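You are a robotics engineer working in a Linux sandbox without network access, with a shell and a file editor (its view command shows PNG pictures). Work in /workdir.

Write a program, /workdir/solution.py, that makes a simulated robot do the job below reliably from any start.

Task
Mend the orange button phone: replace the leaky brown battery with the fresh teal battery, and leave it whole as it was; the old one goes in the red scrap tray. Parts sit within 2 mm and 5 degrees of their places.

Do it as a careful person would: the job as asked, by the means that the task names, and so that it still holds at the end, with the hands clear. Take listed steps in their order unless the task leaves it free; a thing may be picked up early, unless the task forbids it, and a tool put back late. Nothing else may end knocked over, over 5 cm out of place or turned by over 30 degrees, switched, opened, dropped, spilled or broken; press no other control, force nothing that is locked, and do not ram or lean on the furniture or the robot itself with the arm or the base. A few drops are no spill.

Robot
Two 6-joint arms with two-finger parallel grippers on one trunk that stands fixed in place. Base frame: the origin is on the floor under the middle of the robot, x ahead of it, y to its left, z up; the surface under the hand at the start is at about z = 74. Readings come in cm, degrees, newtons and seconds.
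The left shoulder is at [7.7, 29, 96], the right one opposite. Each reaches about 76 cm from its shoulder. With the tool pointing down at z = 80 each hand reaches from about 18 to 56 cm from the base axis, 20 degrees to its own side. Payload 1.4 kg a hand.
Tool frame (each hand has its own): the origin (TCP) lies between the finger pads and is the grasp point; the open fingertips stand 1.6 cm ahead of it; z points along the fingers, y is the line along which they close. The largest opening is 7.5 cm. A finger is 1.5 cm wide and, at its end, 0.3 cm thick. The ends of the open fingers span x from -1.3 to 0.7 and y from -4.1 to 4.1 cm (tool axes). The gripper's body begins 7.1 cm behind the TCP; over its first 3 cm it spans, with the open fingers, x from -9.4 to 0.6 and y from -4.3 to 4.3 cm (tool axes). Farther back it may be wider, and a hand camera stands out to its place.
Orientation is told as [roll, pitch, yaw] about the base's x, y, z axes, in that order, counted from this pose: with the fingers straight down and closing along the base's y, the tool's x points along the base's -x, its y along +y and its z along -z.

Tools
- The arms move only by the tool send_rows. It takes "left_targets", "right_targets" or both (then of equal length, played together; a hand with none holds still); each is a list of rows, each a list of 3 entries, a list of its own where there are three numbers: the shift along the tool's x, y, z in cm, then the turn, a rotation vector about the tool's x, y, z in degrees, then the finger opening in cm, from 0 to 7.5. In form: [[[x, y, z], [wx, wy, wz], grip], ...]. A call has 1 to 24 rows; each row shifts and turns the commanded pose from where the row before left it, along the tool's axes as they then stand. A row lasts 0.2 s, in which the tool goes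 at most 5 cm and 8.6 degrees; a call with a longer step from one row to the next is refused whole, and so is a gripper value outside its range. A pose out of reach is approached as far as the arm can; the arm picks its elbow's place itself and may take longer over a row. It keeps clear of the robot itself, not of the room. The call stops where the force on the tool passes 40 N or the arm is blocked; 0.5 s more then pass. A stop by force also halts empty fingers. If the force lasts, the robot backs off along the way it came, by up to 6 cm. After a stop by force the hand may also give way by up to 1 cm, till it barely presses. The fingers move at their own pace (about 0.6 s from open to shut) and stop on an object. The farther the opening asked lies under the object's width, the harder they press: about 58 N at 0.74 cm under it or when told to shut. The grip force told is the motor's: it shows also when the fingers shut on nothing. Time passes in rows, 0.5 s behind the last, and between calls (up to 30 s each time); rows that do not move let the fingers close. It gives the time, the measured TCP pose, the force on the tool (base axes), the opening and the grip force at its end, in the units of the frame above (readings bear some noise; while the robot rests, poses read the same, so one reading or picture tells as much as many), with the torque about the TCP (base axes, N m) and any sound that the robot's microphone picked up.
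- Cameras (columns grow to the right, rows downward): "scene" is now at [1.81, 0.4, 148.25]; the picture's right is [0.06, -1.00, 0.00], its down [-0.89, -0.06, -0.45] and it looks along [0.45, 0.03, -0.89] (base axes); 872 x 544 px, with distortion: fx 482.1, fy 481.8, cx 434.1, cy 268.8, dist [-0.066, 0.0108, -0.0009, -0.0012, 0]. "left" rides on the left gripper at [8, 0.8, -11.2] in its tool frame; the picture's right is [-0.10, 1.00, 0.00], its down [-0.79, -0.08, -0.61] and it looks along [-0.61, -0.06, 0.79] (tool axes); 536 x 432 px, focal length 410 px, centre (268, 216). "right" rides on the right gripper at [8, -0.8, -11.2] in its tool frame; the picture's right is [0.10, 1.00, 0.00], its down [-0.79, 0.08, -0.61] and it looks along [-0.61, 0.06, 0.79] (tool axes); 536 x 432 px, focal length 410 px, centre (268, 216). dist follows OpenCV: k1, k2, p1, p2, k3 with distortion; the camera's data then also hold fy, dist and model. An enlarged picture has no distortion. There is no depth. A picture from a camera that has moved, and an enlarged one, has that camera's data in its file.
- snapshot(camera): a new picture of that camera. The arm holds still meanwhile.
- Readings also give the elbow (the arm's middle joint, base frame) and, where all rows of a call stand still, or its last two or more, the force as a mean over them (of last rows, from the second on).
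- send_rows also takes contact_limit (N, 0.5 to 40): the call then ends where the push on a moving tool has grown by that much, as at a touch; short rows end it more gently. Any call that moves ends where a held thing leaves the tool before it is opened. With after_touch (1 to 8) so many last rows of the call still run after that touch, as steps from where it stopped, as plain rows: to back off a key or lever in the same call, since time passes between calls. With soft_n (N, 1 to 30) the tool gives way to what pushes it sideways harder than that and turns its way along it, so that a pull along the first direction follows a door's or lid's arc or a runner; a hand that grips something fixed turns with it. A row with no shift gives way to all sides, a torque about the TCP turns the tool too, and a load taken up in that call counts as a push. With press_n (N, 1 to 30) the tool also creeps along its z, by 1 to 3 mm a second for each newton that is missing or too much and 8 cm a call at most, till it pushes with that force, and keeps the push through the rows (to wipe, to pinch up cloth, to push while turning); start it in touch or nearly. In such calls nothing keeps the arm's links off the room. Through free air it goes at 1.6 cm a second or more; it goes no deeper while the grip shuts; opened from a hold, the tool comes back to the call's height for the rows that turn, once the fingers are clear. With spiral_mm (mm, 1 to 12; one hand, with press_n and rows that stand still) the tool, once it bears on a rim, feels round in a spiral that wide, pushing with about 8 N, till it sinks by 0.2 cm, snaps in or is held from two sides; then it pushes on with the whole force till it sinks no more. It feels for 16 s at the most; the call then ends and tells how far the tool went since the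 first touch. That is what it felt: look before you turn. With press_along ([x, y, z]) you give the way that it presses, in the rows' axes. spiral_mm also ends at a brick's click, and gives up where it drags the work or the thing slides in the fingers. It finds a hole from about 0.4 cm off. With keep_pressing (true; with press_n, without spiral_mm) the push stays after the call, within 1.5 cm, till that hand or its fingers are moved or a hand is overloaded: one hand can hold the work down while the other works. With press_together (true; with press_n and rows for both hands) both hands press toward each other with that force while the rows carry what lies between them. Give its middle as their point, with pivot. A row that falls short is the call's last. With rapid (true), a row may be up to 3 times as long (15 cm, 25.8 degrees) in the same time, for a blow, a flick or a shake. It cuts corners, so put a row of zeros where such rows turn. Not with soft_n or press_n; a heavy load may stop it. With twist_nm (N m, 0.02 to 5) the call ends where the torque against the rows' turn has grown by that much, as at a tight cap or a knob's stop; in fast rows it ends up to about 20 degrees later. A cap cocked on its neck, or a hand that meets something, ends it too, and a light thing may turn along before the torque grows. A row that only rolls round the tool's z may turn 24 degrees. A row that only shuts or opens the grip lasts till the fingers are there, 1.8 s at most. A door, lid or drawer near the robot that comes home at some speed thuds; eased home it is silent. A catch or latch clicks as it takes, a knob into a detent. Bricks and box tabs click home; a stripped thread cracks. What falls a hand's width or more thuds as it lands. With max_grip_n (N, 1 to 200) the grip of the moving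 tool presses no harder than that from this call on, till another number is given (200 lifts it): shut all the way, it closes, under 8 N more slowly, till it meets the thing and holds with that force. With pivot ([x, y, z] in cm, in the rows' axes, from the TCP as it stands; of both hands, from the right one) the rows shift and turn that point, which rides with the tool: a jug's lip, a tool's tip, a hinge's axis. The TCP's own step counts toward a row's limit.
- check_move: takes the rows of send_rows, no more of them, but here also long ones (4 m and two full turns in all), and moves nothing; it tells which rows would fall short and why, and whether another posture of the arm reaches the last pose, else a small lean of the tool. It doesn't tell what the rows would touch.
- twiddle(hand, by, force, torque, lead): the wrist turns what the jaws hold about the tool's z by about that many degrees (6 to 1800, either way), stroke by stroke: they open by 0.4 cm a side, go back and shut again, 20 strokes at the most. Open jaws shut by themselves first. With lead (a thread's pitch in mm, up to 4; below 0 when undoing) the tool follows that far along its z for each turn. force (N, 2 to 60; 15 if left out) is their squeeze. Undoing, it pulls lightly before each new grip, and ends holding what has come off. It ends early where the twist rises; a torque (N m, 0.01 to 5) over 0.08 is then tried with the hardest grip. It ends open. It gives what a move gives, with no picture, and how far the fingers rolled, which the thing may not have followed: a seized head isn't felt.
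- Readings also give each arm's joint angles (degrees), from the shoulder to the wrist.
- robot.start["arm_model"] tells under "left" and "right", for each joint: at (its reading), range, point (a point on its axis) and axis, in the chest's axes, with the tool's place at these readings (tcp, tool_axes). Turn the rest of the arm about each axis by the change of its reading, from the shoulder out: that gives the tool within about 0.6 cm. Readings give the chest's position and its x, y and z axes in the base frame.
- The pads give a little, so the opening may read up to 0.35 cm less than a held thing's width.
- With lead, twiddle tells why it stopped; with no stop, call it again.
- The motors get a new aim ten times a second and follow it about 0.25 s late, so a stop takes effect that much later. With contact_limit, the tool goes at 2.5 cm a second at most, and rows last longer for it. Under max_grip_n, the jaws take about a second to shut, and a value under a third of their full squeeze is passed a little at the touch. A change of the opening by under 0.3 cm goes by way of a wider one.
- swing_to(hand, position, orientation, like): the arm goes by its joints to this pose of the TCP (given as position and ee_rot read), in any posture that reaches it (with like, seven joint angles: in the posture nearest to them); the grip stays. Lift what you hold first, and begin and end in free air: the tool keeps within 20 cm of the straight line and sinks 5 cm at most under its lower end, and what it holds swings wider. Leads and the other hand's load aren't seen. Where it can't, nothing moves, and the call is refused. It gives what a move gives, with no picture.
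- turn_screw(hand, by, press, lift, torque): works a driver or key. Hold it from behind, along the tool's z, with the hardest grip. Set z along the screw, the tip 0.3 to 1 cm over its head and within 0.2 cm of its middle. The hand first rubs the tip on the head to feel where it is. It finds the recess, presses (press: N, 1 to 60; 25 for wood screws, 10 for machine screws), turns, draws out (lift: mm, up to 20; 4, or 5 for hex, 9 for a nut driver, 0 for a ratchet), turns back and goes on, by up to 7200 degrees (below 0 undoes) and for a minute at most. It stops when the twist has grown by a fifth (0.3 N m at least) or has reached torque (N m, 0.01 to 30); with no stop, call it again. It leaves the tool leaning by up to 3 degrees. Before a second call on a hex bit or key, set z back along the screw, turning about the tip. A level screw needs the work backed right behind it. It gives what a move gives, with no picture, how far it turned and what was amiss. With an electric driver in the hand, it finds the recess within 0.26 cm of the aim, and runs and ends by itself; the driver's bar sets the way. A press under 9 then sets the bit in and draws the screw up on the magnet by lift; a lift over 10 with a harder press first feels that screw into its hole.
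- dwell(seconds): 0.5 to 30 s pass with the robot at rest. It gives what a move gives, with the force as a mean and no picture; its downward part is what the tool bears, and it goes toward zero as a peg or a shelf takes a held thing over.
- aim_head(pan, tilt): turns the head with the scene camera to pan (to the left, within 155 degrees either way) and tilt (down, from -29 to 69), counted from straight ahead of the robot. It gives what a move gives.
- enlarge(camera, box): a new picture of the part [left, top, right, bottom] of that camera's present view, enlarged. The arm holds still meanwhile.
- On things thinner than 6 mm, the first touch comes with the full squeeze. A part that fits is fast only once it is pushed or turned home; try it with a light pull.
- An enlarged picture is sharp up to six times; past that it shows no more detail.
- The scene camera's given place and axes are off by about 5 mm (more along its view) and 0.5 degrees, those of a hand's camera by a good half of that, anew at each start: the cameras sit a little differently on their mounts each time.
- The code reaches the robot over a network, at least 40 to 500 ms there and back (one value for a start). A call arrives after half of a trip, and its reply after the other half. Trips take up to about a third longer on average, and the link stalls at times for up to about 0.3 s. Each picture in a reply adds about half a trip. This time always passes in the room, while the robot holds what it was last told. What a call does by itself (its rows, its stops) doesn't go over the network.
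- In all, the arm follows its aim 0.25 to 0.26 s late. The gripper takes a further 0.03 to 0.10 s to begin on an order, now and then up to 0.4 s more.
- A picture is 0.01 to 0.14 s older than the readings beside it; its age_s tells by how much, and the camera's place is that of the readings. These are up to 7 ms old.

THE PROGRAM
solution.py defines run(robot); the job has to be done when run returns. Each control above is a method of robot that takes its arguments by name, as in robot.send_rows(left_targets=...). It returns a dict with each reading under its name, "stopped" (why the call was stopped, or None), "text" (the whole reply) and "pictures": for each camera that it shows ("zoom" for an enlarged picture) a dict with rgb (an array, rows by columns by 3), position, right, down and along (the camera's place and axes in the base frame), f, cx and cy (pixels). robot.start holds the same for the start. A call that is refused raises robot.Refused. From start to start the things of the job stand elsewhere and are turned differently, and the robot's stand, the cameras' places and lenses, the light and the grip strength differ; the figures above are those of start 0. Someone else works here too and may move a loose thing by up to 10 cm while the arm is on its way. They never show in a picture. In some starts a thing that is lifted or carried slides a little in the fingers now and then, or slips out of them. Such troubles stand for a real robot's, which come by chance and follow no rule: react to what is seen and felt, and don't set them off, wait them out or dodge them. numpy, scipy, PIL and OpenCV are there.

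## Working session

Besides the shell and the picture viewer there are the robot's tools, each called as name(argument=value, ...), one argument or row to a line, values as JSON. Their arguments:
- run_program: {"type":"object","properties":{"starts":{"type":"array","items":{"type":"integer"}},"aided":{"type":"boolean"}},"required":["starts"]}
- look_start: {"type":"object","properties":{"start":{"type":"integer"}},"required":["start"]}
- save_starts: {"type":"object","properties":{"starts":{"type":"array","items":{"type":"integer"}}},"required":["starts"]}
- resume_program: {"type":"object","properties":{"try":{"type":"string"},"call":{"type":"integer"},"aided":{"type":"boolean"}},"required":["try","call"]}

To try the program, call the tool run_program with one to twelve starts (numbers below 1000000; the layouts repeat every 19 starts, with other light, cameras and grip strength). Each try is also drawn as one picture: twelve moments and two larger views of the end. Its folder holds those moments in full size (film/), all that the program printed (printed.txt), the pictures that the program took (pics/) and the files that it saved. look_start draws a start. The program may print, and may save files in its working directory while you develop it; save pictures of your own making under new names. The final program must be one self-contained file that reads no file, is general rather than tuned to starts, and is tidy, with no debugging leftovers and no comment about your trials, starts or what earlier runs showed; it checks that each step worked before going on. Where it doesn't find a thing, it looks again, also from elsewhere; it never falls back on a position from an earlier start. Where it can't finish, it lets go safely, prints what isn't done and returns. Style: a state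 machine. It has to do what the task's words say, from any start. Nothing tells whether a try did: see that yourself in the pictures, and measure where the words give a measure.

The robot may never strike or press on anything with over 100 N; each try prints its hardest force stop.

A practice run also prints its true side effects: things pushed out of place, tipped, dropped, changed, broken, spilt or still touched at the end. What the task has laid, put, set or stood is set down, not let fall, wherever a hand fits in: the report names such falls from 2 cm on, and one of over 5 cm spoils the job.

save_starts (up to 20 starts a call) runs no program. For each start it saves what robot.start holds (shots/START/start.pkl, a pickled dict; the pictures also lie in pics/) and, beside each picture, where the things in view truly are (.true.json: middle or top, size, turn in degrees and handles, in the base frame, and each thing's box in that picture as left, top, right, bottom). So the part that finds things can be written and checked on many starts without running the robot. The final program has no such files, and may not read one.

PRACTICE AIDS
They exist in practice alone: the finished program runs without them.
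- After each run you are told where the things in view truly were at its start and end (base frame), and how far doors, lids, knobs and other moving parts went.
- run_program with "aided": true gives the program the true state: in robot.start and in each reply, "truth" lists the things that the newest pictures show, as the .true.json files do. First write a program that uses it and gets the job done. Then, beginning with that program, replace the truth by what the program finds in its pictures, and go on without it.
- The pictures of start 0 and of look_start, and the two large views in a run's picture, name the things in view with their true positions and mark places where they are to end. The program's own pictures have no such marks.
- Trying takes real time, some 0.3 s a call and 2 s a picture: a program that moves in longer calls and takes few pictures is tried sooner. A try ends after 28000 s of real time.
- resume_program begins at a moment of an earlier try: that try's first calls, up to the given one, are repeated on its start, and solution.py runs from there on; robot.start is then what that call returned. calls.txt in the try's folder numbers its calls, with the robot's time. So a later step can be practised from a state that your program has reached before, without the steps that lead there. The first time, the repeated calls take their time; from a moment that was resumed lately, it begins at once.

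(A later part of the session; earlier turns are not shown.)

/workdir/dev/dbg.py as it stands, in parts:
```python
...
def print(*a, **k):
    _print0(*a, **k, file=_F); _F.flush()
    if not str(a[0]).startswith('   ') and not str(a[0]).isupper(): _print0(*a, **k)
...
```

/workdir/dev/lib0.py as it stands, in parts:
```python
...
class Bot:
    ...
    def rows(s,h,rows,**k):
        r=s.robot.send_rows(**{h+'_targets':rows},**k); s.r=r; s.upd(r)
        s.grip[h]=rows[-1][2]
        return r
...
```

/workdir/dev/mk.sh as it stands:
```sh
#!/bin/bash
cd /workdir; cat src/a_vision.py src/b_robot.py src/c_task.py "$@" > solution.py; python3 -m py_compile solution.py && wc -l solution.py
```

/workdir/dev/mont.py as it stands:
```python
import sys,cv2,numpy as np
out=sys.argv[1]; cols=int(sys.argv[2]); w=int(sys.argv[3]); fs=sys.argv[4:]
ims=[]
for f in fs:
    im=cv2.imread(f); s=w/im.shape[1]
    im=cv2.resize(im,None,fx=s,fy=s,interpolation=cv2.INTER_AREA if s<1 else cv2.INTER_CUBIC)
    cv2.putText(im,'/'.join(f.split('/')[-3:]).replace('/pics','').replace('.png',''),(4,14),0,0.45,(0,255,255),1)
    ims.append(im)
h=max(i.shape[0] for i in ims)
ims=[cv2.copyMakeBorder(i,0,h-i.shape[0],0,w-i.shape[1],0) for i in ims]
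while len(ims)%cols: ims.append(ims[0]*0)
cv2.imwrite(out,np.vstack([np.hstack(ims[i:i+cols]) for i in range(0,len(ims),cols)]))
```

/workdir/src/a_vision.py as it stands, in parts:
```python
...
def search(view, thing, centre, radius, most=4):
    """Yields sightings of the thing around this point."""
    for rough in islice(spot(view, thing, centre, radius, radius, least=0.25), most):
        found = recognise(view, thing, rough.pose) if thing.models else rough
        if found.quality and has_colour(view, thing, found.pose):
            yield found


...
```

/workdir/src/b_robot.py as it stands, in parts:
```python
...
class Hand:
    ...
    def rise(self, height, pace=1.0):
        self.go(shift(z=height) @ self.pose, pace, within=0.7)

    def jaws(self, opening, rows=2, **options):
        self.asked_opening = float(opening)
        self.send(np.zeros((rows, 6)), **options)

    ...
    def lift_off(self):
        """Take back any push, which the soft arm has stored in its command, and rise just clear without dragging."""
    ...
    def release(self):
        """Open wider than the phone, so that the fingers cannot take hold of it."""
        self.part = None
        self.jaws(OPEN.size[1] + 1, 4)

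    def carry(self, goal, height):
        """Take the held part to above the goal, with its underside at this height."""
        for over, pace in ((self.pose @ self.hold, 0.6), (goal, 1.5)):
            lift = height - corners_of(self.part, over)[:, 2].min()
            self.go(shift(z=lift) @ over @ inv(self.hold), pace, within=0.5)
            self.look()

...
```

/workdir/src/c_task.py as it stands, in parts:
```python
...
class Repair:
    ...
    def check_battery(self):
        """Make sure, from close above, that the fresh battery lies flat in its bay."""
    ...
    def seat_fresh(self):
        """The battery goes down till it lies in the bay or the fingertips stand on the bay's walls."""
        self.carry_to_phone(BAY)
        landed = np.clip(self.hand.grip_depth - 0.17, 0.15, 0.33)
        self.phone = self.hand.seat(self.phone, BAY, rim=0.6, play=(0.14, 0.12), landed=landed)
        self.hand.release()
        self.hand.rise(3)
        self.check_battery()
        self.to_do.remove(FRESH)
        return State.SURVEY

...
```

run_program(
  starts=[7000,7001,7002,7003,7004,7005,7006,7007,7008,7009,7010,7011],
)

```text
start 7000: the program ran to its end; ended at 230 s after 203 calls; force stops 0; side effects: none; picture: runs/064_start7000/film.png
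truly, at the start (base frame, cm): orange button phone middle [31.0, -16.6, 75.3], turned -128.0 degrees; fresh teal battery middle [29.8, -29.6, 75.6], turned -125.0 degrees; orange battery cover middle [29.6, -15.5, 75.7], turned -128.0 degrees; scrap top [26.4, 6.1, 74.4], turned -55.0 degrees; red scrap tray middle [26.4, 6.1, 75.5], turned -55.0 degrees; blue repair pad middle [30.8, -22.8, 74.6], turned -125.0 degrees; battery leaflet middle [65.6, -15.9, 87.3], turned -85.0 degrees
truly, at the end (base frame, cm): orange button phone middle [30.3, -17.4, 75.3], turned -132.0 degrees; orange battery cover middle [29.0, -16.1, 75.7], turned -132.0 degrees; leaky brown battery middle [26.9, 6.8, 74.7], turned -93.0 degrees; scrap top [26.4, 6.1, 74.4], turned -55.0 degrees; blue repair pad middle [30.8, -22.8, 74.6], turned -125.0 degrees; red scrap tray middle [26.4, 6.1, 75.5], turned -55.0 degrees
PREPARE
SURVEY
LIFT_COVER
PUT_ASIDE
SURVEY
FIND_PART
TAKE_PART
SCRAP_OLD
SURVEY
FIND_PART
TAKE_PART
SEAT_FRESH
SURVEY
FIND_PART
TAKE_PART
SEAT_COVER
FASTEN_COVER
SURVEY
INSPECT
The phone has its fresh battery and is closed; the old battery is in the scrap tray.

start 7001: the program ran to its end; ended at 329 s after 216 calls; force stops 0; side effects: none; picture: runs/064_start7001/film.png
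truly, at the start (base frame, cm): orange button phone middle [38.0, -1.7, 75.3], turned -85.0 degrees; fresh teal battery middle [45.1, -8.6, 75.6], turned -75.0 degrees; orange battery cover middle [36.2, -1.9, 75.7], turned -85.0 degrees; scrap top [25.4, 19.5, 74.4], turned -71.0 degrees; red scrap tray middle [25.4, 19.5, 75.5], turned -71.0 degrees; blue repair pad middle [40.6, -3.4, 74.6], turned -75.0 degrees; battery leaflet middle [68.6, -6.1, 87.3], turned -84.0 degrees
truly, at the end (base frame, cm): orange button phone middle [37.5, -2.4, 75.3], turned -83.0 degrees; orange battery cover middle [35.7, -2.6, 75.7], turned -83.0 degrees; leaky brown battery middle [25.8, 20.3, 74.7], turned -88.0 degrees; scrap top [25.4, 19.5, 74.4], turned -71.0 degrees; red scrap tray middle [25.4, 19.5, 75.5], turned -71.0 degrees; blue repair pad middle [40.6, -3.4, 74.6], turned -75.0 degrees
PREPARE
SURVEY
LIFT_COVER
PUT_ASIDE
SURVEY
FIND_PART
TAKE_PART
SCRAP_OLD
SURVEY
FIND_PART
TAKE_PART
SEAT_FRESH
SURVEY
FIND_PART
TAKE_PART
SEAT_COVER
FASTEN_COVER
SURVEY
INSPECT
The phone has its fresh battery and is closed; the old battery is in the scrap tray.

start 7002: the program ran to its end; ended at 331 s after 266 calls; force stops 0; side effects: none; picture: runs/064_start7002/film.png
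truly, at the start (base frame, cm): orange button phone middle [39.6, -19.3, 75.3], turned -81.0 degrees; fresh teal battery middle [49.0, -25.5, 75.6], turned -75.0 degrees; orange battery cover middle [37.8, -19.6, 75.7], turned -81.0 degrees; scrap top [38.9, 5.0, 74.4], turned -103.0 degrees; red scrap tray middle [38.9, 5.0, 75.5], turned -103.0 degrees; blue repair pad middle [44.5, -20.3, 74.6], turned -75.0 degrees
truly, at the end (base frame, cm): orange button phone middle [39.5, -20.2, 75.3], turned -80.0 degrees; fresh teal battery middle [38.0, -20.5, 75.6], turned -80.0 degrees; orange battery cover middle [37.7, -20.5, 75.7], turned -81.0 degrees; leaky brown battery middle [38.7, 4.9, 74.7], turned -139.0 degrees; scrap top [38.9, 5.0, 74.4], turned -103.0 degrees; blue repair pad middle [44.5, -20.3, 74.6], turned -75.0 degrees; red scrap tray middle [38.9, 5.0, 75.5], turned -103.0 degrees
PREPARE
SURVEY
LIFT_COVER
PUT_ASIDE
SURVEY
FIND_PART
TAKE_PART
SCRAP_OLD
SURVEY
FIND_PART
TAKE_PART
SEAT_FRESH
SURVEY
FIND_PART
TAKE_PART
SEAT_COVER
  trouble: the cover left the fingers
RECOVER
SURVEY
FIND_PART
DRAW_CLEAR
SURVEY
FIND_PART
TAKE_PART
SEAT_COVER
  trouble: the cover left the fingers
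RECOVER
SURVEY
FIND_PART
TAKE_PART
SEAT_COVER
FASTEN_COVER
SURVEY
INSPECT
The phone has its fresh battery and is closed; the old battery is in the scrap tray.

start 7003: the program ran to its end; ended at 233 s after 203 calls; force stops 0; side effects: none; picture: runs/064_start7003/film.png
truly, at the start (base frame, cm): orange button phone middle [42.0, -8.7, 75.3], turned -114.0 degrees; fresh teal battery middle [41.6, -16.2, 75.6], turned -105.0 degrees; orange battery cover middle [40.4, -8.0, 75.7], turned -114.0 degrees; scrap top [40.6, 16.3, 74.4], turned -84.0 degrees; red scrap tray middle [40.6, 16.3, 75.5], turned -84.0 degrees; blue repair pad middle [40.3, -9.5, 74.6], turned -105.0 degrees; battery leaflet middle [66.7, -10.3, 87.3], turned -92.0 degrees
truly, at the end (base frame, cm): orange button phone middle [41.5, -8.3, 75.3], turned -115.0 degrees; orange battery cover middle [39.8, -7.5, 75.7], turned -115.0 degrees; leaky brown battery middle [42.5, 17.2, 74.7], turned -87.0 degrees; scrap top [40.6, 16.3, 74.4], turned -84.0 degrees; red scrap tray middle [40.6, 16.3, 75.5], turned -84.0 degrees; blue repair pad middle [40.3, -9.4, 74.6], turned -105.0 degrees
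PREPARE
SURVEY
LIFT_COVER
PUT_ASIDE
SURVEY
FIND_PART
TAKE_PART
SCRAP_OLD
SURVEY
FIND_PART
TAKE_PART
SEAT_FRESH
SURVEY
FIND_PART
TAKE_PART
SEAT_COVER
FASTEN_COVER
SURVEY
INSPECT
The phone has its fresh battery and is closed; the old battery is in the scrap tray.

start 7004: the program ran to its end; ended at 283 s after 200 calls; force stops 0; side effects: none; picture: runs/064_start7004/film.png
truly, at the start (base frame, cm): orange button phone middle [32.2, -8.9, 75.3], turned -65.0 degrees; fresh teal battery middle [36.8, -15.3, 75.6], turned -53.0 degrees; orange battery cover middle [30.5, -9.6, 75.7], turned -65.0 degrees; scrap top [32.8, 11.9, 74.4], turned -97.0 degrees; red scrap tray middle [32.8, 11.9, 75.5], turned -97.0 degrees; blue repair pad middle [30.6, -12.2, 74.6], turned -53.0 degrees; battery leaflet middle [58.5, -16.9, 87.3], turned -93.0 degrees
truly, at the end (base frame, cm): orange button phone middle [32.0, -9.3, 75.3], turned -65.0 degrees; fresh teal battery middle [30.6, -10.0, 75.6], turned -65.0 degrees; orange battery cover middle [30.4, -10.0, 75.7], turned -65.0 degrees; leaky brown battery middle [34.1, 10.7, 74.7], turned -139.0 degrees; scrap top [32.8, 11.9, 74.4], turned -97.0 degrees; blue repair pad middle [30.6, -12.2, 74.6], turned -53.0 degrees; red scrap tray middle [32.8, 11.9, 75.5], turned -97.0 degrees; battery leaflet middle [58.5, -16.9, 87.3], turned -93.0 degrees
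PREPARE
SURVEY
LIFT_COVER
PUT_ASIDE
SURVEY
FIND_PART
TAKE_PART
SCRAP_OLD
SURVEY
FIND_PART
TAKE_PART
SEAT_FRESH
SURVEY
FIND_PART
TAKE_PART
SEAT_COVER
FASTEN_COVER
SURVEY
INSPECT
The phone has its fresh battery and is closed; the old battery is in the scrap tray.

start 7005: the program ran to its end; ended at 247 s after 210 calls; force stops 0; side effects: none; picture: runs/064_start7005/film.png
truly, at the start (base frame, cm): orange button phone middle [43.5, 9.7, 75.3], turned -76.0 degrees; fresh teal battery middle [45.6, -1.4, 75.6], turned -87.0 degrees; orange battery cover middle [41.7, 9.2, 75.7], turned -76.0 degrees; scrap top [23.7, 26.4, 74.4], turned -87.0 degrees; red scrap tray middle [23.7, 26.4, 75.5], turned -87.0 degrees; blue repair pad middle [42.3, 4.6, 74.6], turned -87.0 degrees; battery leaflet middle [67.4, -11.3, 87.3], turned -90.0 degrees
truly, at the end (base frame, cm): orange button phone middle [44.1, 8.8, 75.3], turned -77.0 degrees; orange battery cover middle [42.3, 8.4, 75.7], turned -77.0 degrees; leaky brown battery middle [25.0, 24.9, 74.7], turned -88.0 degrees; scrap top [23.7, 26.4, 74.4], turned -87.0 degrees; red scrap tray middle [23.7, 26.4, 75.5], turned -87.0 degrees; blue repair pad middle [42.3, 4.6, 74.6], turned -87.0 degrees
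PREPARE
SURVEY
LIFT_COVER
PUT_ASIDE
SURVEY
FIND_PART
TAKE_PART
SCRAP_OLD
SURVEY
FIND_PART
TAKE_PART
SEAT_FRESH
SURVEY
FIND_PART
TAKE_PART
SEAT_COVER
FASTEN_COVER
SURVEY
INSPECT
The phone has its fresh battery and is closed; the old battery is in the scrap tray.

start 7006: the program ran to its end; ended at 525 s after 423 calls; force stops 0; side effects: none; picture: runs/064_start7006/film.png
truly, at the start (base frame, cm): orange button phone middle [34.5, -15.7, 75.3], turned -84.0 degrees; fresh teal battery middle [39.6, -26.2, 75.6], turned -98.0 degrees; orange battery cover middle [32.8, -15.9, 75.7], turned -84.0 degrees; scrap top [35.6, 10.1, 74.4], turned -84.0 degrees; blue repair pad middle [37.5, -19.6, 74.6], turned -98.0 degrees; red scrap tray middle [35.6, 10.1, 75.5], turned -84.0 degrees; battery leaflet middle [62.9, -25.4, 87.3], turned -88.0 degrees
truly, at the end (base frame, cm): orange button phone middle [34.0, -12.8, 75.3], turned -87.0 degrees; fresh teal battery middle [32.4, -13.0, 75.6], turned -87.0 degrees; orange battery cover middle [32.2, -12.9, 75.7], turned -87.0 degrees; leaky brown battery middle [36.4, 9.0, 74.7], turned -136.0 degrees; scrap top [35.6, 10.1, 74.4], turned -84.0 degrees; blue repair pad middle [37.5, -19.7, 74.6], turned -98.0 degrees; red scrap tray middle [35.6, 10.1, 75.5], turned -84.0 degrees; battery leaflet middle [62.9, -25.4, 87.3], turned -88.0 degrees
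PREPARE
SURVEY
LIFT_COVER
PUT_ASIDE
SURVEY
FIND_PART
TAKE_PART
SCRAP_OLD
SURVEY
FIND_PART
TAKE_PART
SEAT_FRESH
  trouble: the fresh battery does not lie in its bay
RECOVER
SURVEY
FIND_PART
TAKE_PART
  trouble: something is in the fingers' way at the fresh battery
RECOVER
SURVEY
FIND_PART
TAKE_PART
PUT_ASIDE
SURVEY
FIND_PART
TAKE_PART
SEAT_FRESH
  trouble: the fresh battery does not lie in its bay
RECOVER
SURVEY
FIND_PART
TAKE_PART
PUT_ASIDE
SURVEY
FIND_PART
TAKE_PART
SEAT_FRESH
SURVEY
FIND_PART
TAKE_PART
SEAT_COVER
FASTEN_COVER
SURVEY
INSPECT
The phone has its fresh battery and is closed; the old battery is in the scrap tray.

start 7007: the program ran to its end; ended at 267 s after 197 calls; force stops 0; side effects: none; picture: runs/064_start7007/film.png
truly, at the start (base frame, cm): orange button phone middle [40.7, -4.9, 75.3], turned -104.0 degrees; fresh teal battery middle [39.6, -15.9, 75.6], turned -103.0 degrees; orange battery cover middle [39.0, -4.5, 75.7], turned -104.0 degrees; scrap top [28.8, 18.3, 74.4], turned -67.0 degrees; red scrap tray middle [28.8, 18.3, 75.5], turned -67.0 degrees; blue repair pad middle [38.1, -9.1, 74.6], turned -103.0 degrees; battery leaflet middle [65.6, -21.7, 87.3], turned -88.0 degrees
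truly, at the end (base frame, cm): orange button phone middle [40.9, -3.8, 75.3], turned -106.0 degrees; orange battery cover middle [39.1, -3.3, 75.7], turned -106.0 degrees; leaky brown battery middle [28.8, 16.9, 74.7], turned -45.0 degrees; scrap top [28.8, 18.3, 74.4], turned -67.0 degrees; red scrap tray middle [28.8, 18.3, 75.5], turned -67.0 degrees; blue repair pad middle [38.1, -9.1, 74.6], turned -103.0 degrees; battery leaflet middle [65.6, -21.7, 87.3], turned -88.0 degrees
PREPARE
SURVEY
LIFT_COVER
PUT_ASIDE
SURVEY
FIND_PART
TAKE_PART
SCRAP_OLD
SURVEY
FIND_PART
TAKE_PART
SEAT_FRESH
SURVEY
FIND_PART
TAKE_PART
SEAT_COVER
FASTEN_COVER
SURVEY
INSPECT
The phone has its fresh battery and is closed; the old battery is in the scrap tray.

start 7008: the program ran to its end; ended at 297 s after 224 calls; force stops 0; side effects: none; picture: runs/064_start7008/film.png
truly, at the start (base frame, cm): orange button phone middle [38.1, -6.4, 75.3], turned -121.0 degrees; fresh teal battery middle [42.1, -16.7, 75.6], turned -107.0 degrees; orange battery cover middle [36.6, -5.5, 75.7], turned -121.0 degrees; scrap top [45.4, 14.2, 74.4], turned -58.0 degrees; blue repair pad middle [41.0, -9.9, 74.6], turned -107.0 degrees; red scrap tray middle [45.4, 14.2, 75.5], turned -58.0 degrees; battery leaflet middle [73.2, -12.9, 87.3], turned -97.0 degrees
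truly, at the end (base frame, cm): orange button phone middle [37.8, -6.4, 75.3], turned -124.0 degrees; orange battery cover middle [36.3, -5.4, 75.7], turned -124.0 degrees; leaky brown battery middle [45.2, 12.1, 74.7], turned -91.0 degrees; scrap top [45.4, 14.1, 74.4], turned -58.0 degrees; blue repair pad middle [41.0, -9.9, 74.6], turned -107.0 degrees; red scrap tray middle [45.4, 14.1, 75.5], turned -58.0 degrees
PREPARE
SURVEY
LIFT_COVER
PUT_ASIDE
SURVEY
FIND_PART
TAKE_PART
SCRAP_OLD
SURVEY
FIND_PART
TAKE_PART
SEAT_FRESH
SURVEY
FIND_PART
TAKE_PART
SEAT_COVER
FASTEN_COVER
SURVEY
INSPECT
The phone has its fresh battery and is closed; the old battery is in the scrap tray.

start 7009: the program ran to its end; ended at 261 s after 224 calls; force stops 0; side effects: none; picture: runs/064_start7009/film.png
truly, at the start (base frame, cm): orange button phone middle [37.3, -4.2, 75.3], turned -113.0 degrees; fresh teal battery middle [39.4, -13.2, 75.6], turned -122.0 degrees; orange battery cover middle [35.6, -3.5, 75.7], turned -113.0 degrees; scrap top [35.1, 17.3, 74.4], turned -87.0 degrees; blue repair pad middle [40.2, -6.3, 74.6], turned -122.0 degrees; red scrap tray middle [35.1, 17.3, 75.5], turned -87.0 degrees; battery leaflet middle [68.5, -5.6, 87.3], turned -85.0 degrees
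truly, at the end (base frame, cm): orange button phone middle [37.5, -3.3, 75.3], turned -114.0 degrees; orange battery cover middle [35.9, -2.6, 75.7], turned -114.0 degrees; leaky brown battery middle [35.5, 17.5, 74.7], turned -90.0 degrees; scrap top [35.1, 17.3, 74.4], turned -87.0 degrees; red scrap tray middle [35.1, 17.3, 75.5], turned -87.0 degrees; blue repair pad middle [40.2, -6.3, 74.6], turned -122.0 degrees
PREPARE
SURVEY
LIFT_COVER
PUT_ASIDE
SURVEY
FIND_PART
TAKE_PART
SCRAP_OLD
SURVEY
FIND_PART
TAKE_PART
SEAT_FRESH
SURVEY
FIND_PART
TAKE_PART
SEAT_COVER
FASTEN_COVER
SURVEY
INSPECT
The phone has its fresh battery and is closed; the old battery is in the scrap tray.

start 7010: the program ran to its end; ended at 328 s after 237 calls; force stops 0; side effects: none; picture: runs/064_start7010/film.png
truly, at the start (base frame, cm): orange button phone middle [41.6, -17.7, 75.3], turned -97.0 degrees; fresh teal battery middle [41.4, -25.3, 75.6], turned -107.0 degrees; orange battery cover middle [39.8, -17.5, 75.7], turned -97.0 degrees; scrap top [35.8, 15.9, 74.4], turned -72.0 degrees; red scrap tray middle [35.8, 15.9, 75.5], turned -72.0 degrees; blue repair pad middle [40.4, -18.5, 74.6], turned -107.0 degrees; battery leaflet middle [68.1, -9.5, 87.3], turned -94.0 degrees
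truly, at the end (base frame, cm): orange button phone middle [41.1, -18.5, 75.3], turned -97.0 degrees; orange battery cover middle [39.3, -18.3, 75.7], turned -97.0 degrees; leaky brown battery middle [36.2, 16.6, 74.7], turned -42.0 degrees; scrap top [36.0, 16.0, 74.4], turned -72.0 degrees; red scrap tray middle [36.0, 16.0, 75.5], turned -72.0 degrees; blue repair pad middle [40.4, -18.5, 74.6], turned -107.0 degrees
PREPARE
SURVEY
LIFT_COVER
PUT_ASIDE
SURVEY
FIND_PART
TAKE_PART
SCRAP_OLD
  trouble: the old battery left the fingers
RECOVER
SURVEY
FIND_PART
TAKE_PART
SCRAP_OLD
SURVEY
FIND_PART
TAKE_PART
SEAT_FRESH
SURVEY
FIND_PART
TAKE_PART
SEAT_COVER
FASTEN_COVER
SURVEY
INSPECT
The phone has its fresh battery and is closed; the old battery is in the scrap tray.

start 7011: the program ran to its end; ended at 437 s after 287 calls; force stops 0; side effects: none; picture: runs/064_start7011/film.png
truly, at the start (base frame, cm): orange button phone middle [37.4, -5.7, 75.3], turned -124.0 degrees; fresh teal battery middle [38.5, -13.6, 75.6], turned -122.0 degrees; orange battery cover middle [35.9, -4.7, 75.7], turned -124.0 degrees; scrap top [33.9, 23.1, 74.4], turned -90.0 degrees; red scrap tray middle [33.9, 23.1, 75.5], turned -90.0 degrees; blue repair pad middle [39.2, -6.7, 74.6], turned -122.0 degrees; battery leaflet middle [71.4, -16.7, 87.3], turned -77.0 degrees
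truly, at the end (base frame, cm): orange button phone middle [37.1, -5.2, 75.3], turned -124.0 degrees; orange battery cover middle [35.6, -4.2, 75.7], turned -124.0 degrees; leaky brown battery middle [35.0, 24.4, 74.7], turned -91.0 degrees; scrap top [33.9, 23.1, 74.4], turned -91.0 degrees; red scrap tray middle [33.9, 23.1, 75.5], turned -91.0 degrees; blue repair pad middle [39.2, -6.7, 74.6], turned -122.0 degrees
PREPARE
SURVEY
LIFT_COVER
PUT_ASIDE
SURVEY
FIND_PART
TAKE_PART
SCRAP_OLD
SURVEY
FIND_PART
TAKE_PART
SEAT_FRESH
  trouble: the fresh battery left the fingers
RECOVER
SURVEY
FIND_PART
TAKE_PART
PUT_ASIDE
SURVEY
FIND_PART
TAKE_PART
SEAT_FRESH
SURVEY
FIND_PART
TAKE_PART
SEAT_COVER
FASTEN_COVER
SURVEY
INSPECT
The phone has its fresh battery and is closed; the old battery is in the scrap tray.
```

```bash
cd /workdir && ls runs/064_start7006/pics/*.png | xargs -n1 basename | sed 's/.png//' | tr '\n' ' '
```

```text
000_left 000_right 000_scene 003_right 007_left 009_scene 011_scene 012_zoom 015_left 019_right 021_right 023_right 027_right 028_left 032_left 051_right 053_right 054_right 074_scene 076_scene 077_zoom 078_zoom 081_scene 082_zoom 085_right 087_right 089_right 092_right 094_right 096_right 100_right 102_right 105_right 106_right 124_right 127_scene 129_scene 130_zoom 131_zoom 133_scene 134_zoom 136_right 139_right 141_right 143_right 146_right 149_right 151_right 152_right 153_right 155_right 157_right 160_right 162_right 164_right 166_right 168_right 172_right 177_scene 179_scene 180_zoom 181_zoom 184_scene 185_zoom 187_right 189_right 192_right 194_right 196_right 198_right 200_right 202_right 204_right 206_right 209_right 217_scene 219_scene 220_zoom 221_zoom 223_scene 224_zoom 226_right 228_right 230_right 233_right 235_right 237_right 239_right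 242_right 244_right 246_right 247_right 265_scene 267_scene 268_zoom 269_zoom 271_scene 272_zoom 274_right 276_right 278_right 280_right 284_right 286_right 288_right 289_right 290_right 292_right 294_right 296_right 298_right 300_right 304_right 309_scene 311_scene 312_zoom 313_zoom 315_scene 316_zoom 318_right 320_right 322_right 324_right 326_right 328_right 330_right 332_right 335_right 337_right 339_right 341_right 343_right 346_right 349_right 351_right 352_right 369_scene 371_scene 372_zoom 373_zoom 375_scene 376_zoom 378_right 380_right 382_right 384_right 386_right 388_right 391_right 394_right 396_right 397_right 398_right 400_right 402_right 404_right 406_right 409_right 413_scene 415_scene 416_zoom 417_zoom 419_scene 420_zoom 422_right 423_right 425_right 427_right 429_right 431_right 433_right 436_right 438_right 440_right 441_right 442_right 444_right 447_right 449_right 450_right 457_scene 459_scene 460_zoom 
```

```bash
cd /workdir && d=runs/064_start7006/pics; python3 dev/mont.py v/a.jpg 3 520 $d/168_right.png $d/172_right.png $d/185_zoom.png $d/300_right.png $d/304_right.png $d/316_zoom.png $d/406_right.png $d/409_right.png $d/417_zoom.png
```

```text
(no output)
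```

View /workdir/v/a.jpg

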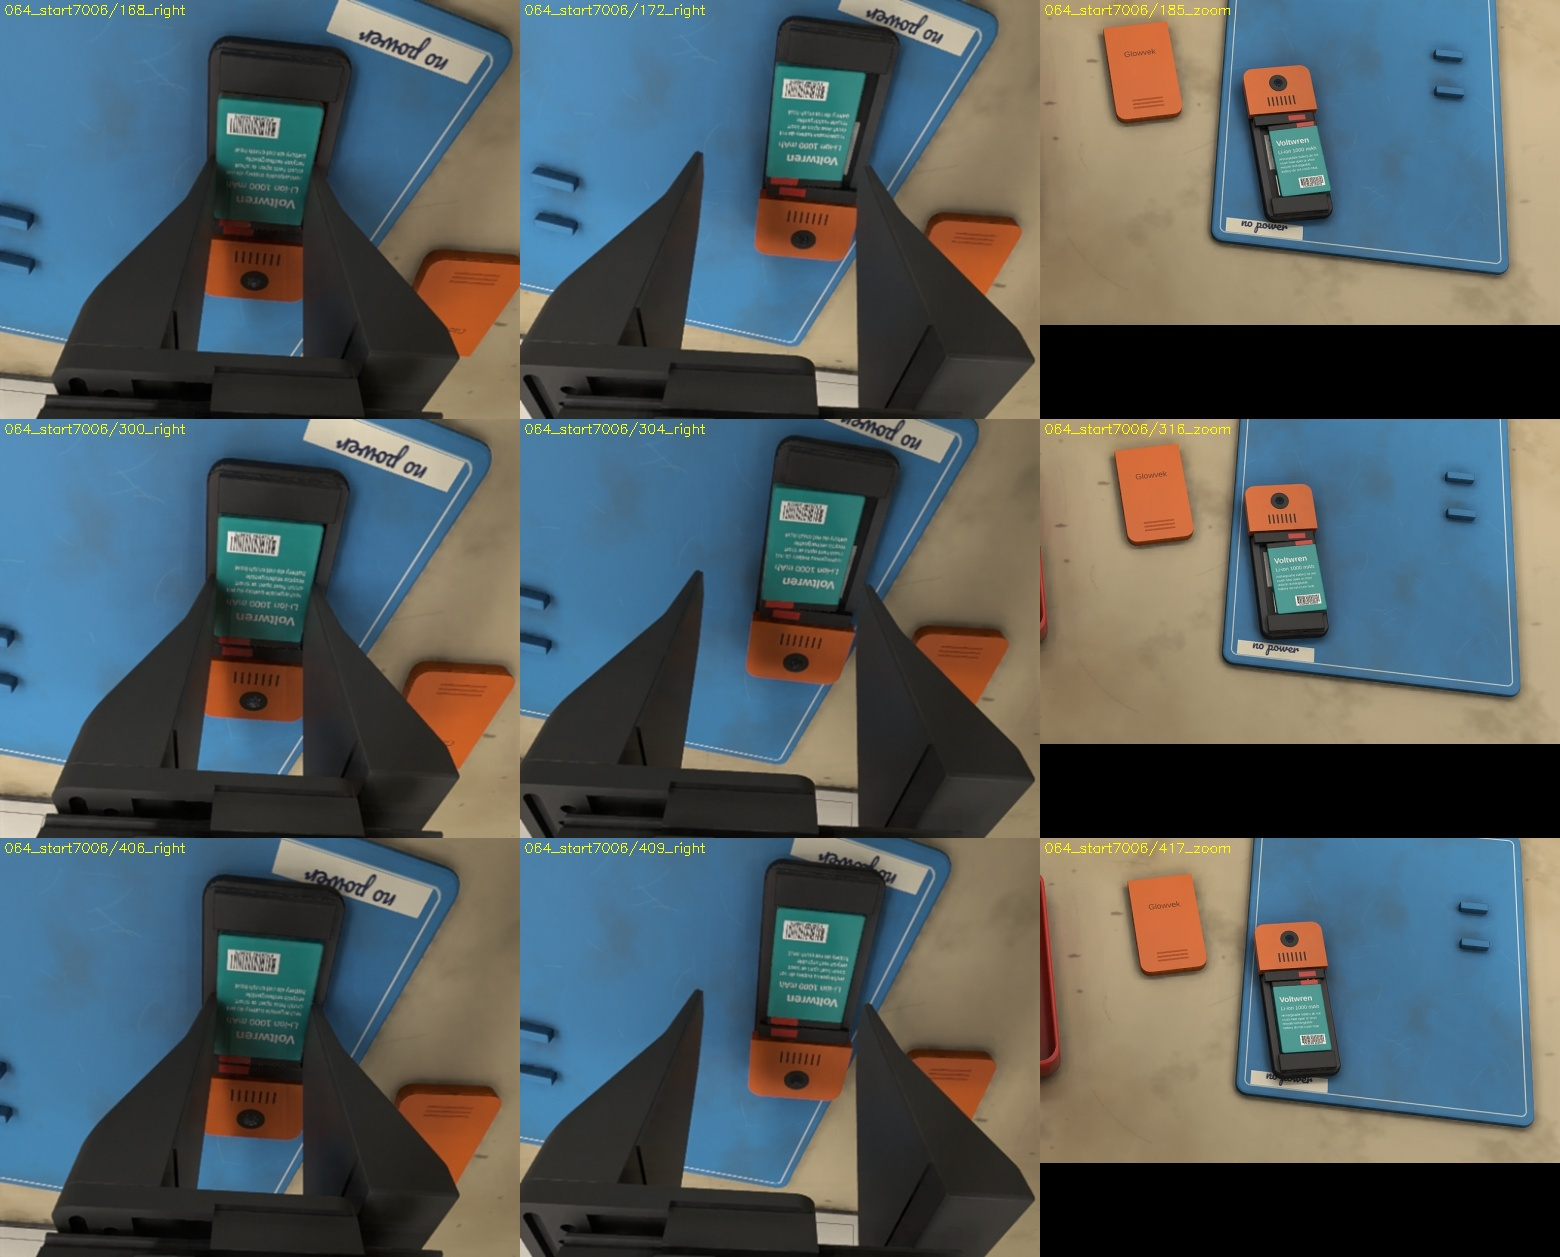

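```bash
cd /workdir && cat > dev/t93.py <<'E'
import glob,re,sys,numpy as np
np.set_printoptions(precision=2,suppress=True,linewidth=200)
lo=int(sys.argv[1]); rows=[]
for f in sorted(glob.glob('runs/0[4-9]*/log.txt')):
    if int(f[5:8])<lo: continue
    T={};st=None;rel=None;F=None;E=None
    for l in open(f):
        if l.strip().isupper() and not l.startswith(' '): st=l.strip()
        m=re.match(r'\s+TRUE (.*?) \[(.*?)\] (\S+) (\S+) \[(.*?)\]',l)
        if m: T[m[1]]=np.r_[eval(m[2]),float(m[3]),float(m[4])]
        if st!='SEAT_FRESH' or 'fresh teal battery' not in T: continue
        if 'ERR' in l and '] seat<' in l: E=np.array(l.split('[')[1].split(']')[0].split(),float)
        m=re.search(r' F \[(.*?)\]',l)
        if m and 'jaws<' in l and rel is None: rel=(T['orange button phone'],T['fresh teal battery'],F,E)
        if m: F=eval(m[1])[2]
        if 'ERR' in l and 'check_battery' in l and rel:
            d=T['orange button phone']-rel[0]
            rows.append((f[5:-8],np.linalg.norm(d[:2]),d[3],rel[2],rel[3],T['fresh teal battery'][4])); rel=None
a=np.array([r[1] for r in rows]); print(len(a),'moved>0.25:',(a>.25).sum(),'>0.7',(a>.7).sum(),'tilted',sum(r[5]>0 for r in rows))
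print('height pct',np.percentile([r[4][2] for r in rows],[0,10,50,90,100]))
for r in rows:
    if r[1]>float(sys.argv[2]) or r[5]>0: print(r[0],'moved %.1f turn %.0f Fz %.1f'%r[1:4],r[4],r[5])
E
python3 dev/t93.py 55 0.45
```

```text
74 moved>0.25: 55 >0.7 51 tilted 1
height pct [-0.04  0.02  0.11  0.25  0.32]
055_start198 moved 1.0 turn -1 Fz -0.4 [ 0.05 -0.04  0.25  0.07 -0.01  0.22] 0.0
055_start200 moved 0.9 turn 3 Fz -0.1 [-0.06  0.04  0.15 -0.02 -0.04  0.03] 0.0
055_start201 moved 1.1 turn 1 Fz 2.8 [ 0.02  0.09  0.25  0.19 -0.05  0.01] 0.0
055_start202 moved 1.1 turn -2 Fz 2.7 [-0.04 -0.04  0.04 -0.27 -0.04 -0.04] 0.0
055_start203 moved 0.5 turn 1 Fz 1.3 [-0.09  0.03  0.14  0.22  0.21 -0.08] 0.0
055_start204 moved 1.2 turn 0 Fz 2.0 [-0.03  0.04  0.1  -0.15  0.29  0.16] 0.0
055_start206 moved 0.9 turn -3 Fz 1.9 [ 0.01  0.04  0.03 -0.12  0.09 -0.12] 0.0
055_start207 moved 1.1 turn 0 Fz 1.2 [-0.03 -0.05  0.1   0.15  0.18  0.1 ] 0.0
055_start208 moved 0.8 turn 1 Fz 0.6 [ 0.02 -0.    0.19 -0.06 -0.01 -0.01] 0.0
056_start204 moved 1.2 turn 0 Fz 2.2 [0.03 0.01 0.11 0.1  0.06 0.09] 0.0
056_start206 moved 1.0 turn -5 Fz -0.3 [ 0.    0.06  0.05 -0.03 -0.07  0.08] 0.0
056_start209 moved 0.9 turn 0 Fz 0.5 [-0.03 -0.01  0.15  0.23  0.04 -0.07] 0.0
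056_start210 moved 1.0 turn -5 Fz 1.6 [-0.05 -0.09  0.11 -0.21  0.08 -0.  ] 0.0
056_start211 moved 1.2 turn 1 Fz 1.7 [-0.04  0.01  0.32  0.1   0.09  0.01] 0.0
056_start212 moved 1.2 turn 0 Fz 2.1 [ 0.04 -0.    0.18 -0.01  0.   -0.07] 0.0
056_start213 moved 0.9 turn -6 Fz 2.0 [ 0.   -0.01  0.14 -0.18  0.06  0.02] 0.0
056_start214 moved 0.5 turn 2 Fz 0.4 [ 0.04  0.1   0.1   0.14 -0.32 -0.05] 0.0
056_start215 moved 0.9 turn 1 Fz 1.7 [-0.04  0.04  0.01  0.03  0.04  0.12] 0.0
056_start216 moved 0.9 turn 5 Fz 2.4 [-0.01  0.09  0.19  0.26 -0.27  0.07] 0.0
057_start217 moved 1.1 turn 0 Fz 1.2 [-0.02 -0.04  0.11 -0.18  0.17 -0.24] 0.0
057_start218 moved 1.1 turn 1 Fz 1.8 [ 0.03  0.03  0.02  0.15 -0.19  0.06] 0.0
057_start219 moved 1.2 turn 2 Fz 1.7 [-0.06 -0.07  0.18 -0.08  0.27 -0.03] 0.0
057_start220 moved 1.2 turn 0 Fz 0.9 [ 0.01 -0.03  0.08 -0.13  0.19 -0.01] 0.0
057_start221 moved 0.7 turn 0 Fz 1.4 [-0.06 -0.    0.13 -0.03 -0.07 -0.2 ] 0.0
057_start223 moved 1.2 turn -2 Fz 1.5 [-0.06 -0.01  0.11 -0.12  0.14 -0.06] 0.0
057_start224 moved 1.0 turn -5 Fz 0.6 [-0.03 -0.02  0.09 -0.24  0.09  0.04] 0.0
057_start226 moved 1.0 turn -3 Fz 2.8 [ 0.04 -0.02  0.15 -0.27  0.06 -0.14] 0.0
057_start227 moved 1.0 turn -2 Fz 1.2 [ 0.02 -0.07  0.13 -0.15  0.1  -0.13] 0.0
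058_start228 moved 1.1 turn -3 Fz 1.6 [ 0.03 -0.01  0.07 -0.07 -0.02 -0.13] 0.0
058_start231 moved 1.2 turn 0 Fz 1.8 [-0.01  0.1   0.11  0.1  -0.2  -0.02] 0.0
058_start232 moved 1.1 turn -4 Fz 2.2 [-0.05  0.03  0.1  -0.06  0.15 -0.05] 0.0
058_start235 moved 0.8 turn 1 Fz 1.3 [ 0.    0.04  0.05  0.29 -0.17  0.16] 0.0
058_start236 moved 1.0 turn 1 Fz 0.9 [ 0.02 -0.02  0.07  0.09 -0.29  0.01] 0.0
058_start237 moved 1.1 turn -1 Fz 0.9 [-0.07 -0.08  0.17 -0.17  0.25 -0.05] 0.0
058_start238 moved 0.9 turn 3 Fz 1.4 [ 0.05 -0.06  0.04 -0.02  0.06 -0.15] 0.0
061_start5013 moved 1.0 turn -4 Fz 1.3 [-0.04 -0.06  0.07 -0.29  0.08  0.32] 0.0
061_start5016 moved 0.9 turn -2 Fz 2.1 [-0.04  0.01  0.23  0.14 -0.03  0.25] 0.0
062_start5012 moved 1.1 turn -1 Fz 0.7 [0.   0.06 0.16 0.11 0.06 0.29] 0.0
062_start6000 moved 1.2 turn 0 Fz 0.5 [ 0.05  0.04  0.09  0.16  0.01 -0.03] 0.0
062_start6002 moved 1.1 turn 1 Fz 1.4 [-0.02 -0.02  0.04  0.29  0.28  0.05] 0.0
062_start6003 moved 1.1 turn 4 Fz 1.0 [-0.01 -0.01  0.07 -0.06  0.29 -0.03] 0.0
062_start6005 moved 1.0 turn -2 Fz 2.4 [-0.02  0.04  0.06  0.31 -0.13 -0.02] 0.0
062_start6006 moved 0.9 turn -4 Fz 0.6 [-0.   -0.02  0.25 -0.27  0.06 -0.03] 0.0
062_start6007 moved 0.8 turn 0 Fz -0.5 [-0.03  0.04  0.02 -0.1   0.24  0.07] 0.0
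062_start6008 moved 1.1 turn -5 Fz 2.9 [ 0.   -0.12  0.22 -0.24  0.07 -0.13] 0.0
062_start6009 moved 0.0 turn 0 Fz 0.1 [-0.01  0.05  0.29  0.08 -0.05  0.  ] 3.0
062_start6009 moved 0.7 turn 1 Fz 0.9 [ 0.02 -0.04  0.15  0.06 -0.2   0.04] 0.0
062_start6010 moved 1.1 turn -1 Fz 1.6 [ 0.01  0.05  0.07  0.16 -0.03  0.01] 0.0
063_start6011 moved 0.9 turn -2 Fz 0.8 [-0.04  0.05  0.32  0.08  0.05  0.1 ] 0.0
063_start6013 moved 0.7 turn 0 Fz 1.7 [ 0.05 -0.01  0.09 -0.05 -0.1  -0.02] 0.0
063_start6014 moved 1.1 turn 1 Fz 0.8 [-0.02 -0.03  0.32 -0.04  0.15 -0.08] 0.0
063_start6017 moved 1.0 turn 2 Fz -0.1 [-0.03  0.02  0.29  0.02 -0.25  0.07] 0.0
063_start6018 moved 0.9 turn 2 Fz 1.5 [ 0.11  0.03  0.2  -0.19 -0.29 -0.05] 0.0
063_start6019 moved 1.0 turn -1 Fz 0.8 [-0.01 -0.01  0.07 -0.13  0.08 -0.17] 0.0
063_start6020 moved 1.0 turn -1 Fz 1.3 [ 0.04  0.    0.14  0.17  0.06 -0.15] 0.0
063_start6021 moved 1.0 turn -3 Fz 1.1 [-0.01  0.    0.19 -0.13 -0.22  0.19] 0.0
```

```bash
cd /workdir && python3 - <<'E'
import sys; sys.path.insert(0,'dev'); from ed import Ed
with Ed('src/b_robot.py') as e:
    e.rep('''    def carry(self, goal, height):''','''    def ease_off(self):
        """Open only a little till the fingertips are clear: one that bears on the phone would drag it along."""
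        width, self.part = self.part.size[1], None
        self.jaws(width + 0.45, 4)
        self.lift_off()
        self.release()

    def carry(self, goal, height):''')
with Ed('src/c_task.py') as e:
    e.rep('''        self.hand.release()
        self.hand.rise(3)
        self.check_battery()''','''        self.hand.ease_off()
        self.hand.rise(2)
        self.check_battery()''')
E
dev/mk.sh dev/dbg.py
```

```text
1496 solution.py
```

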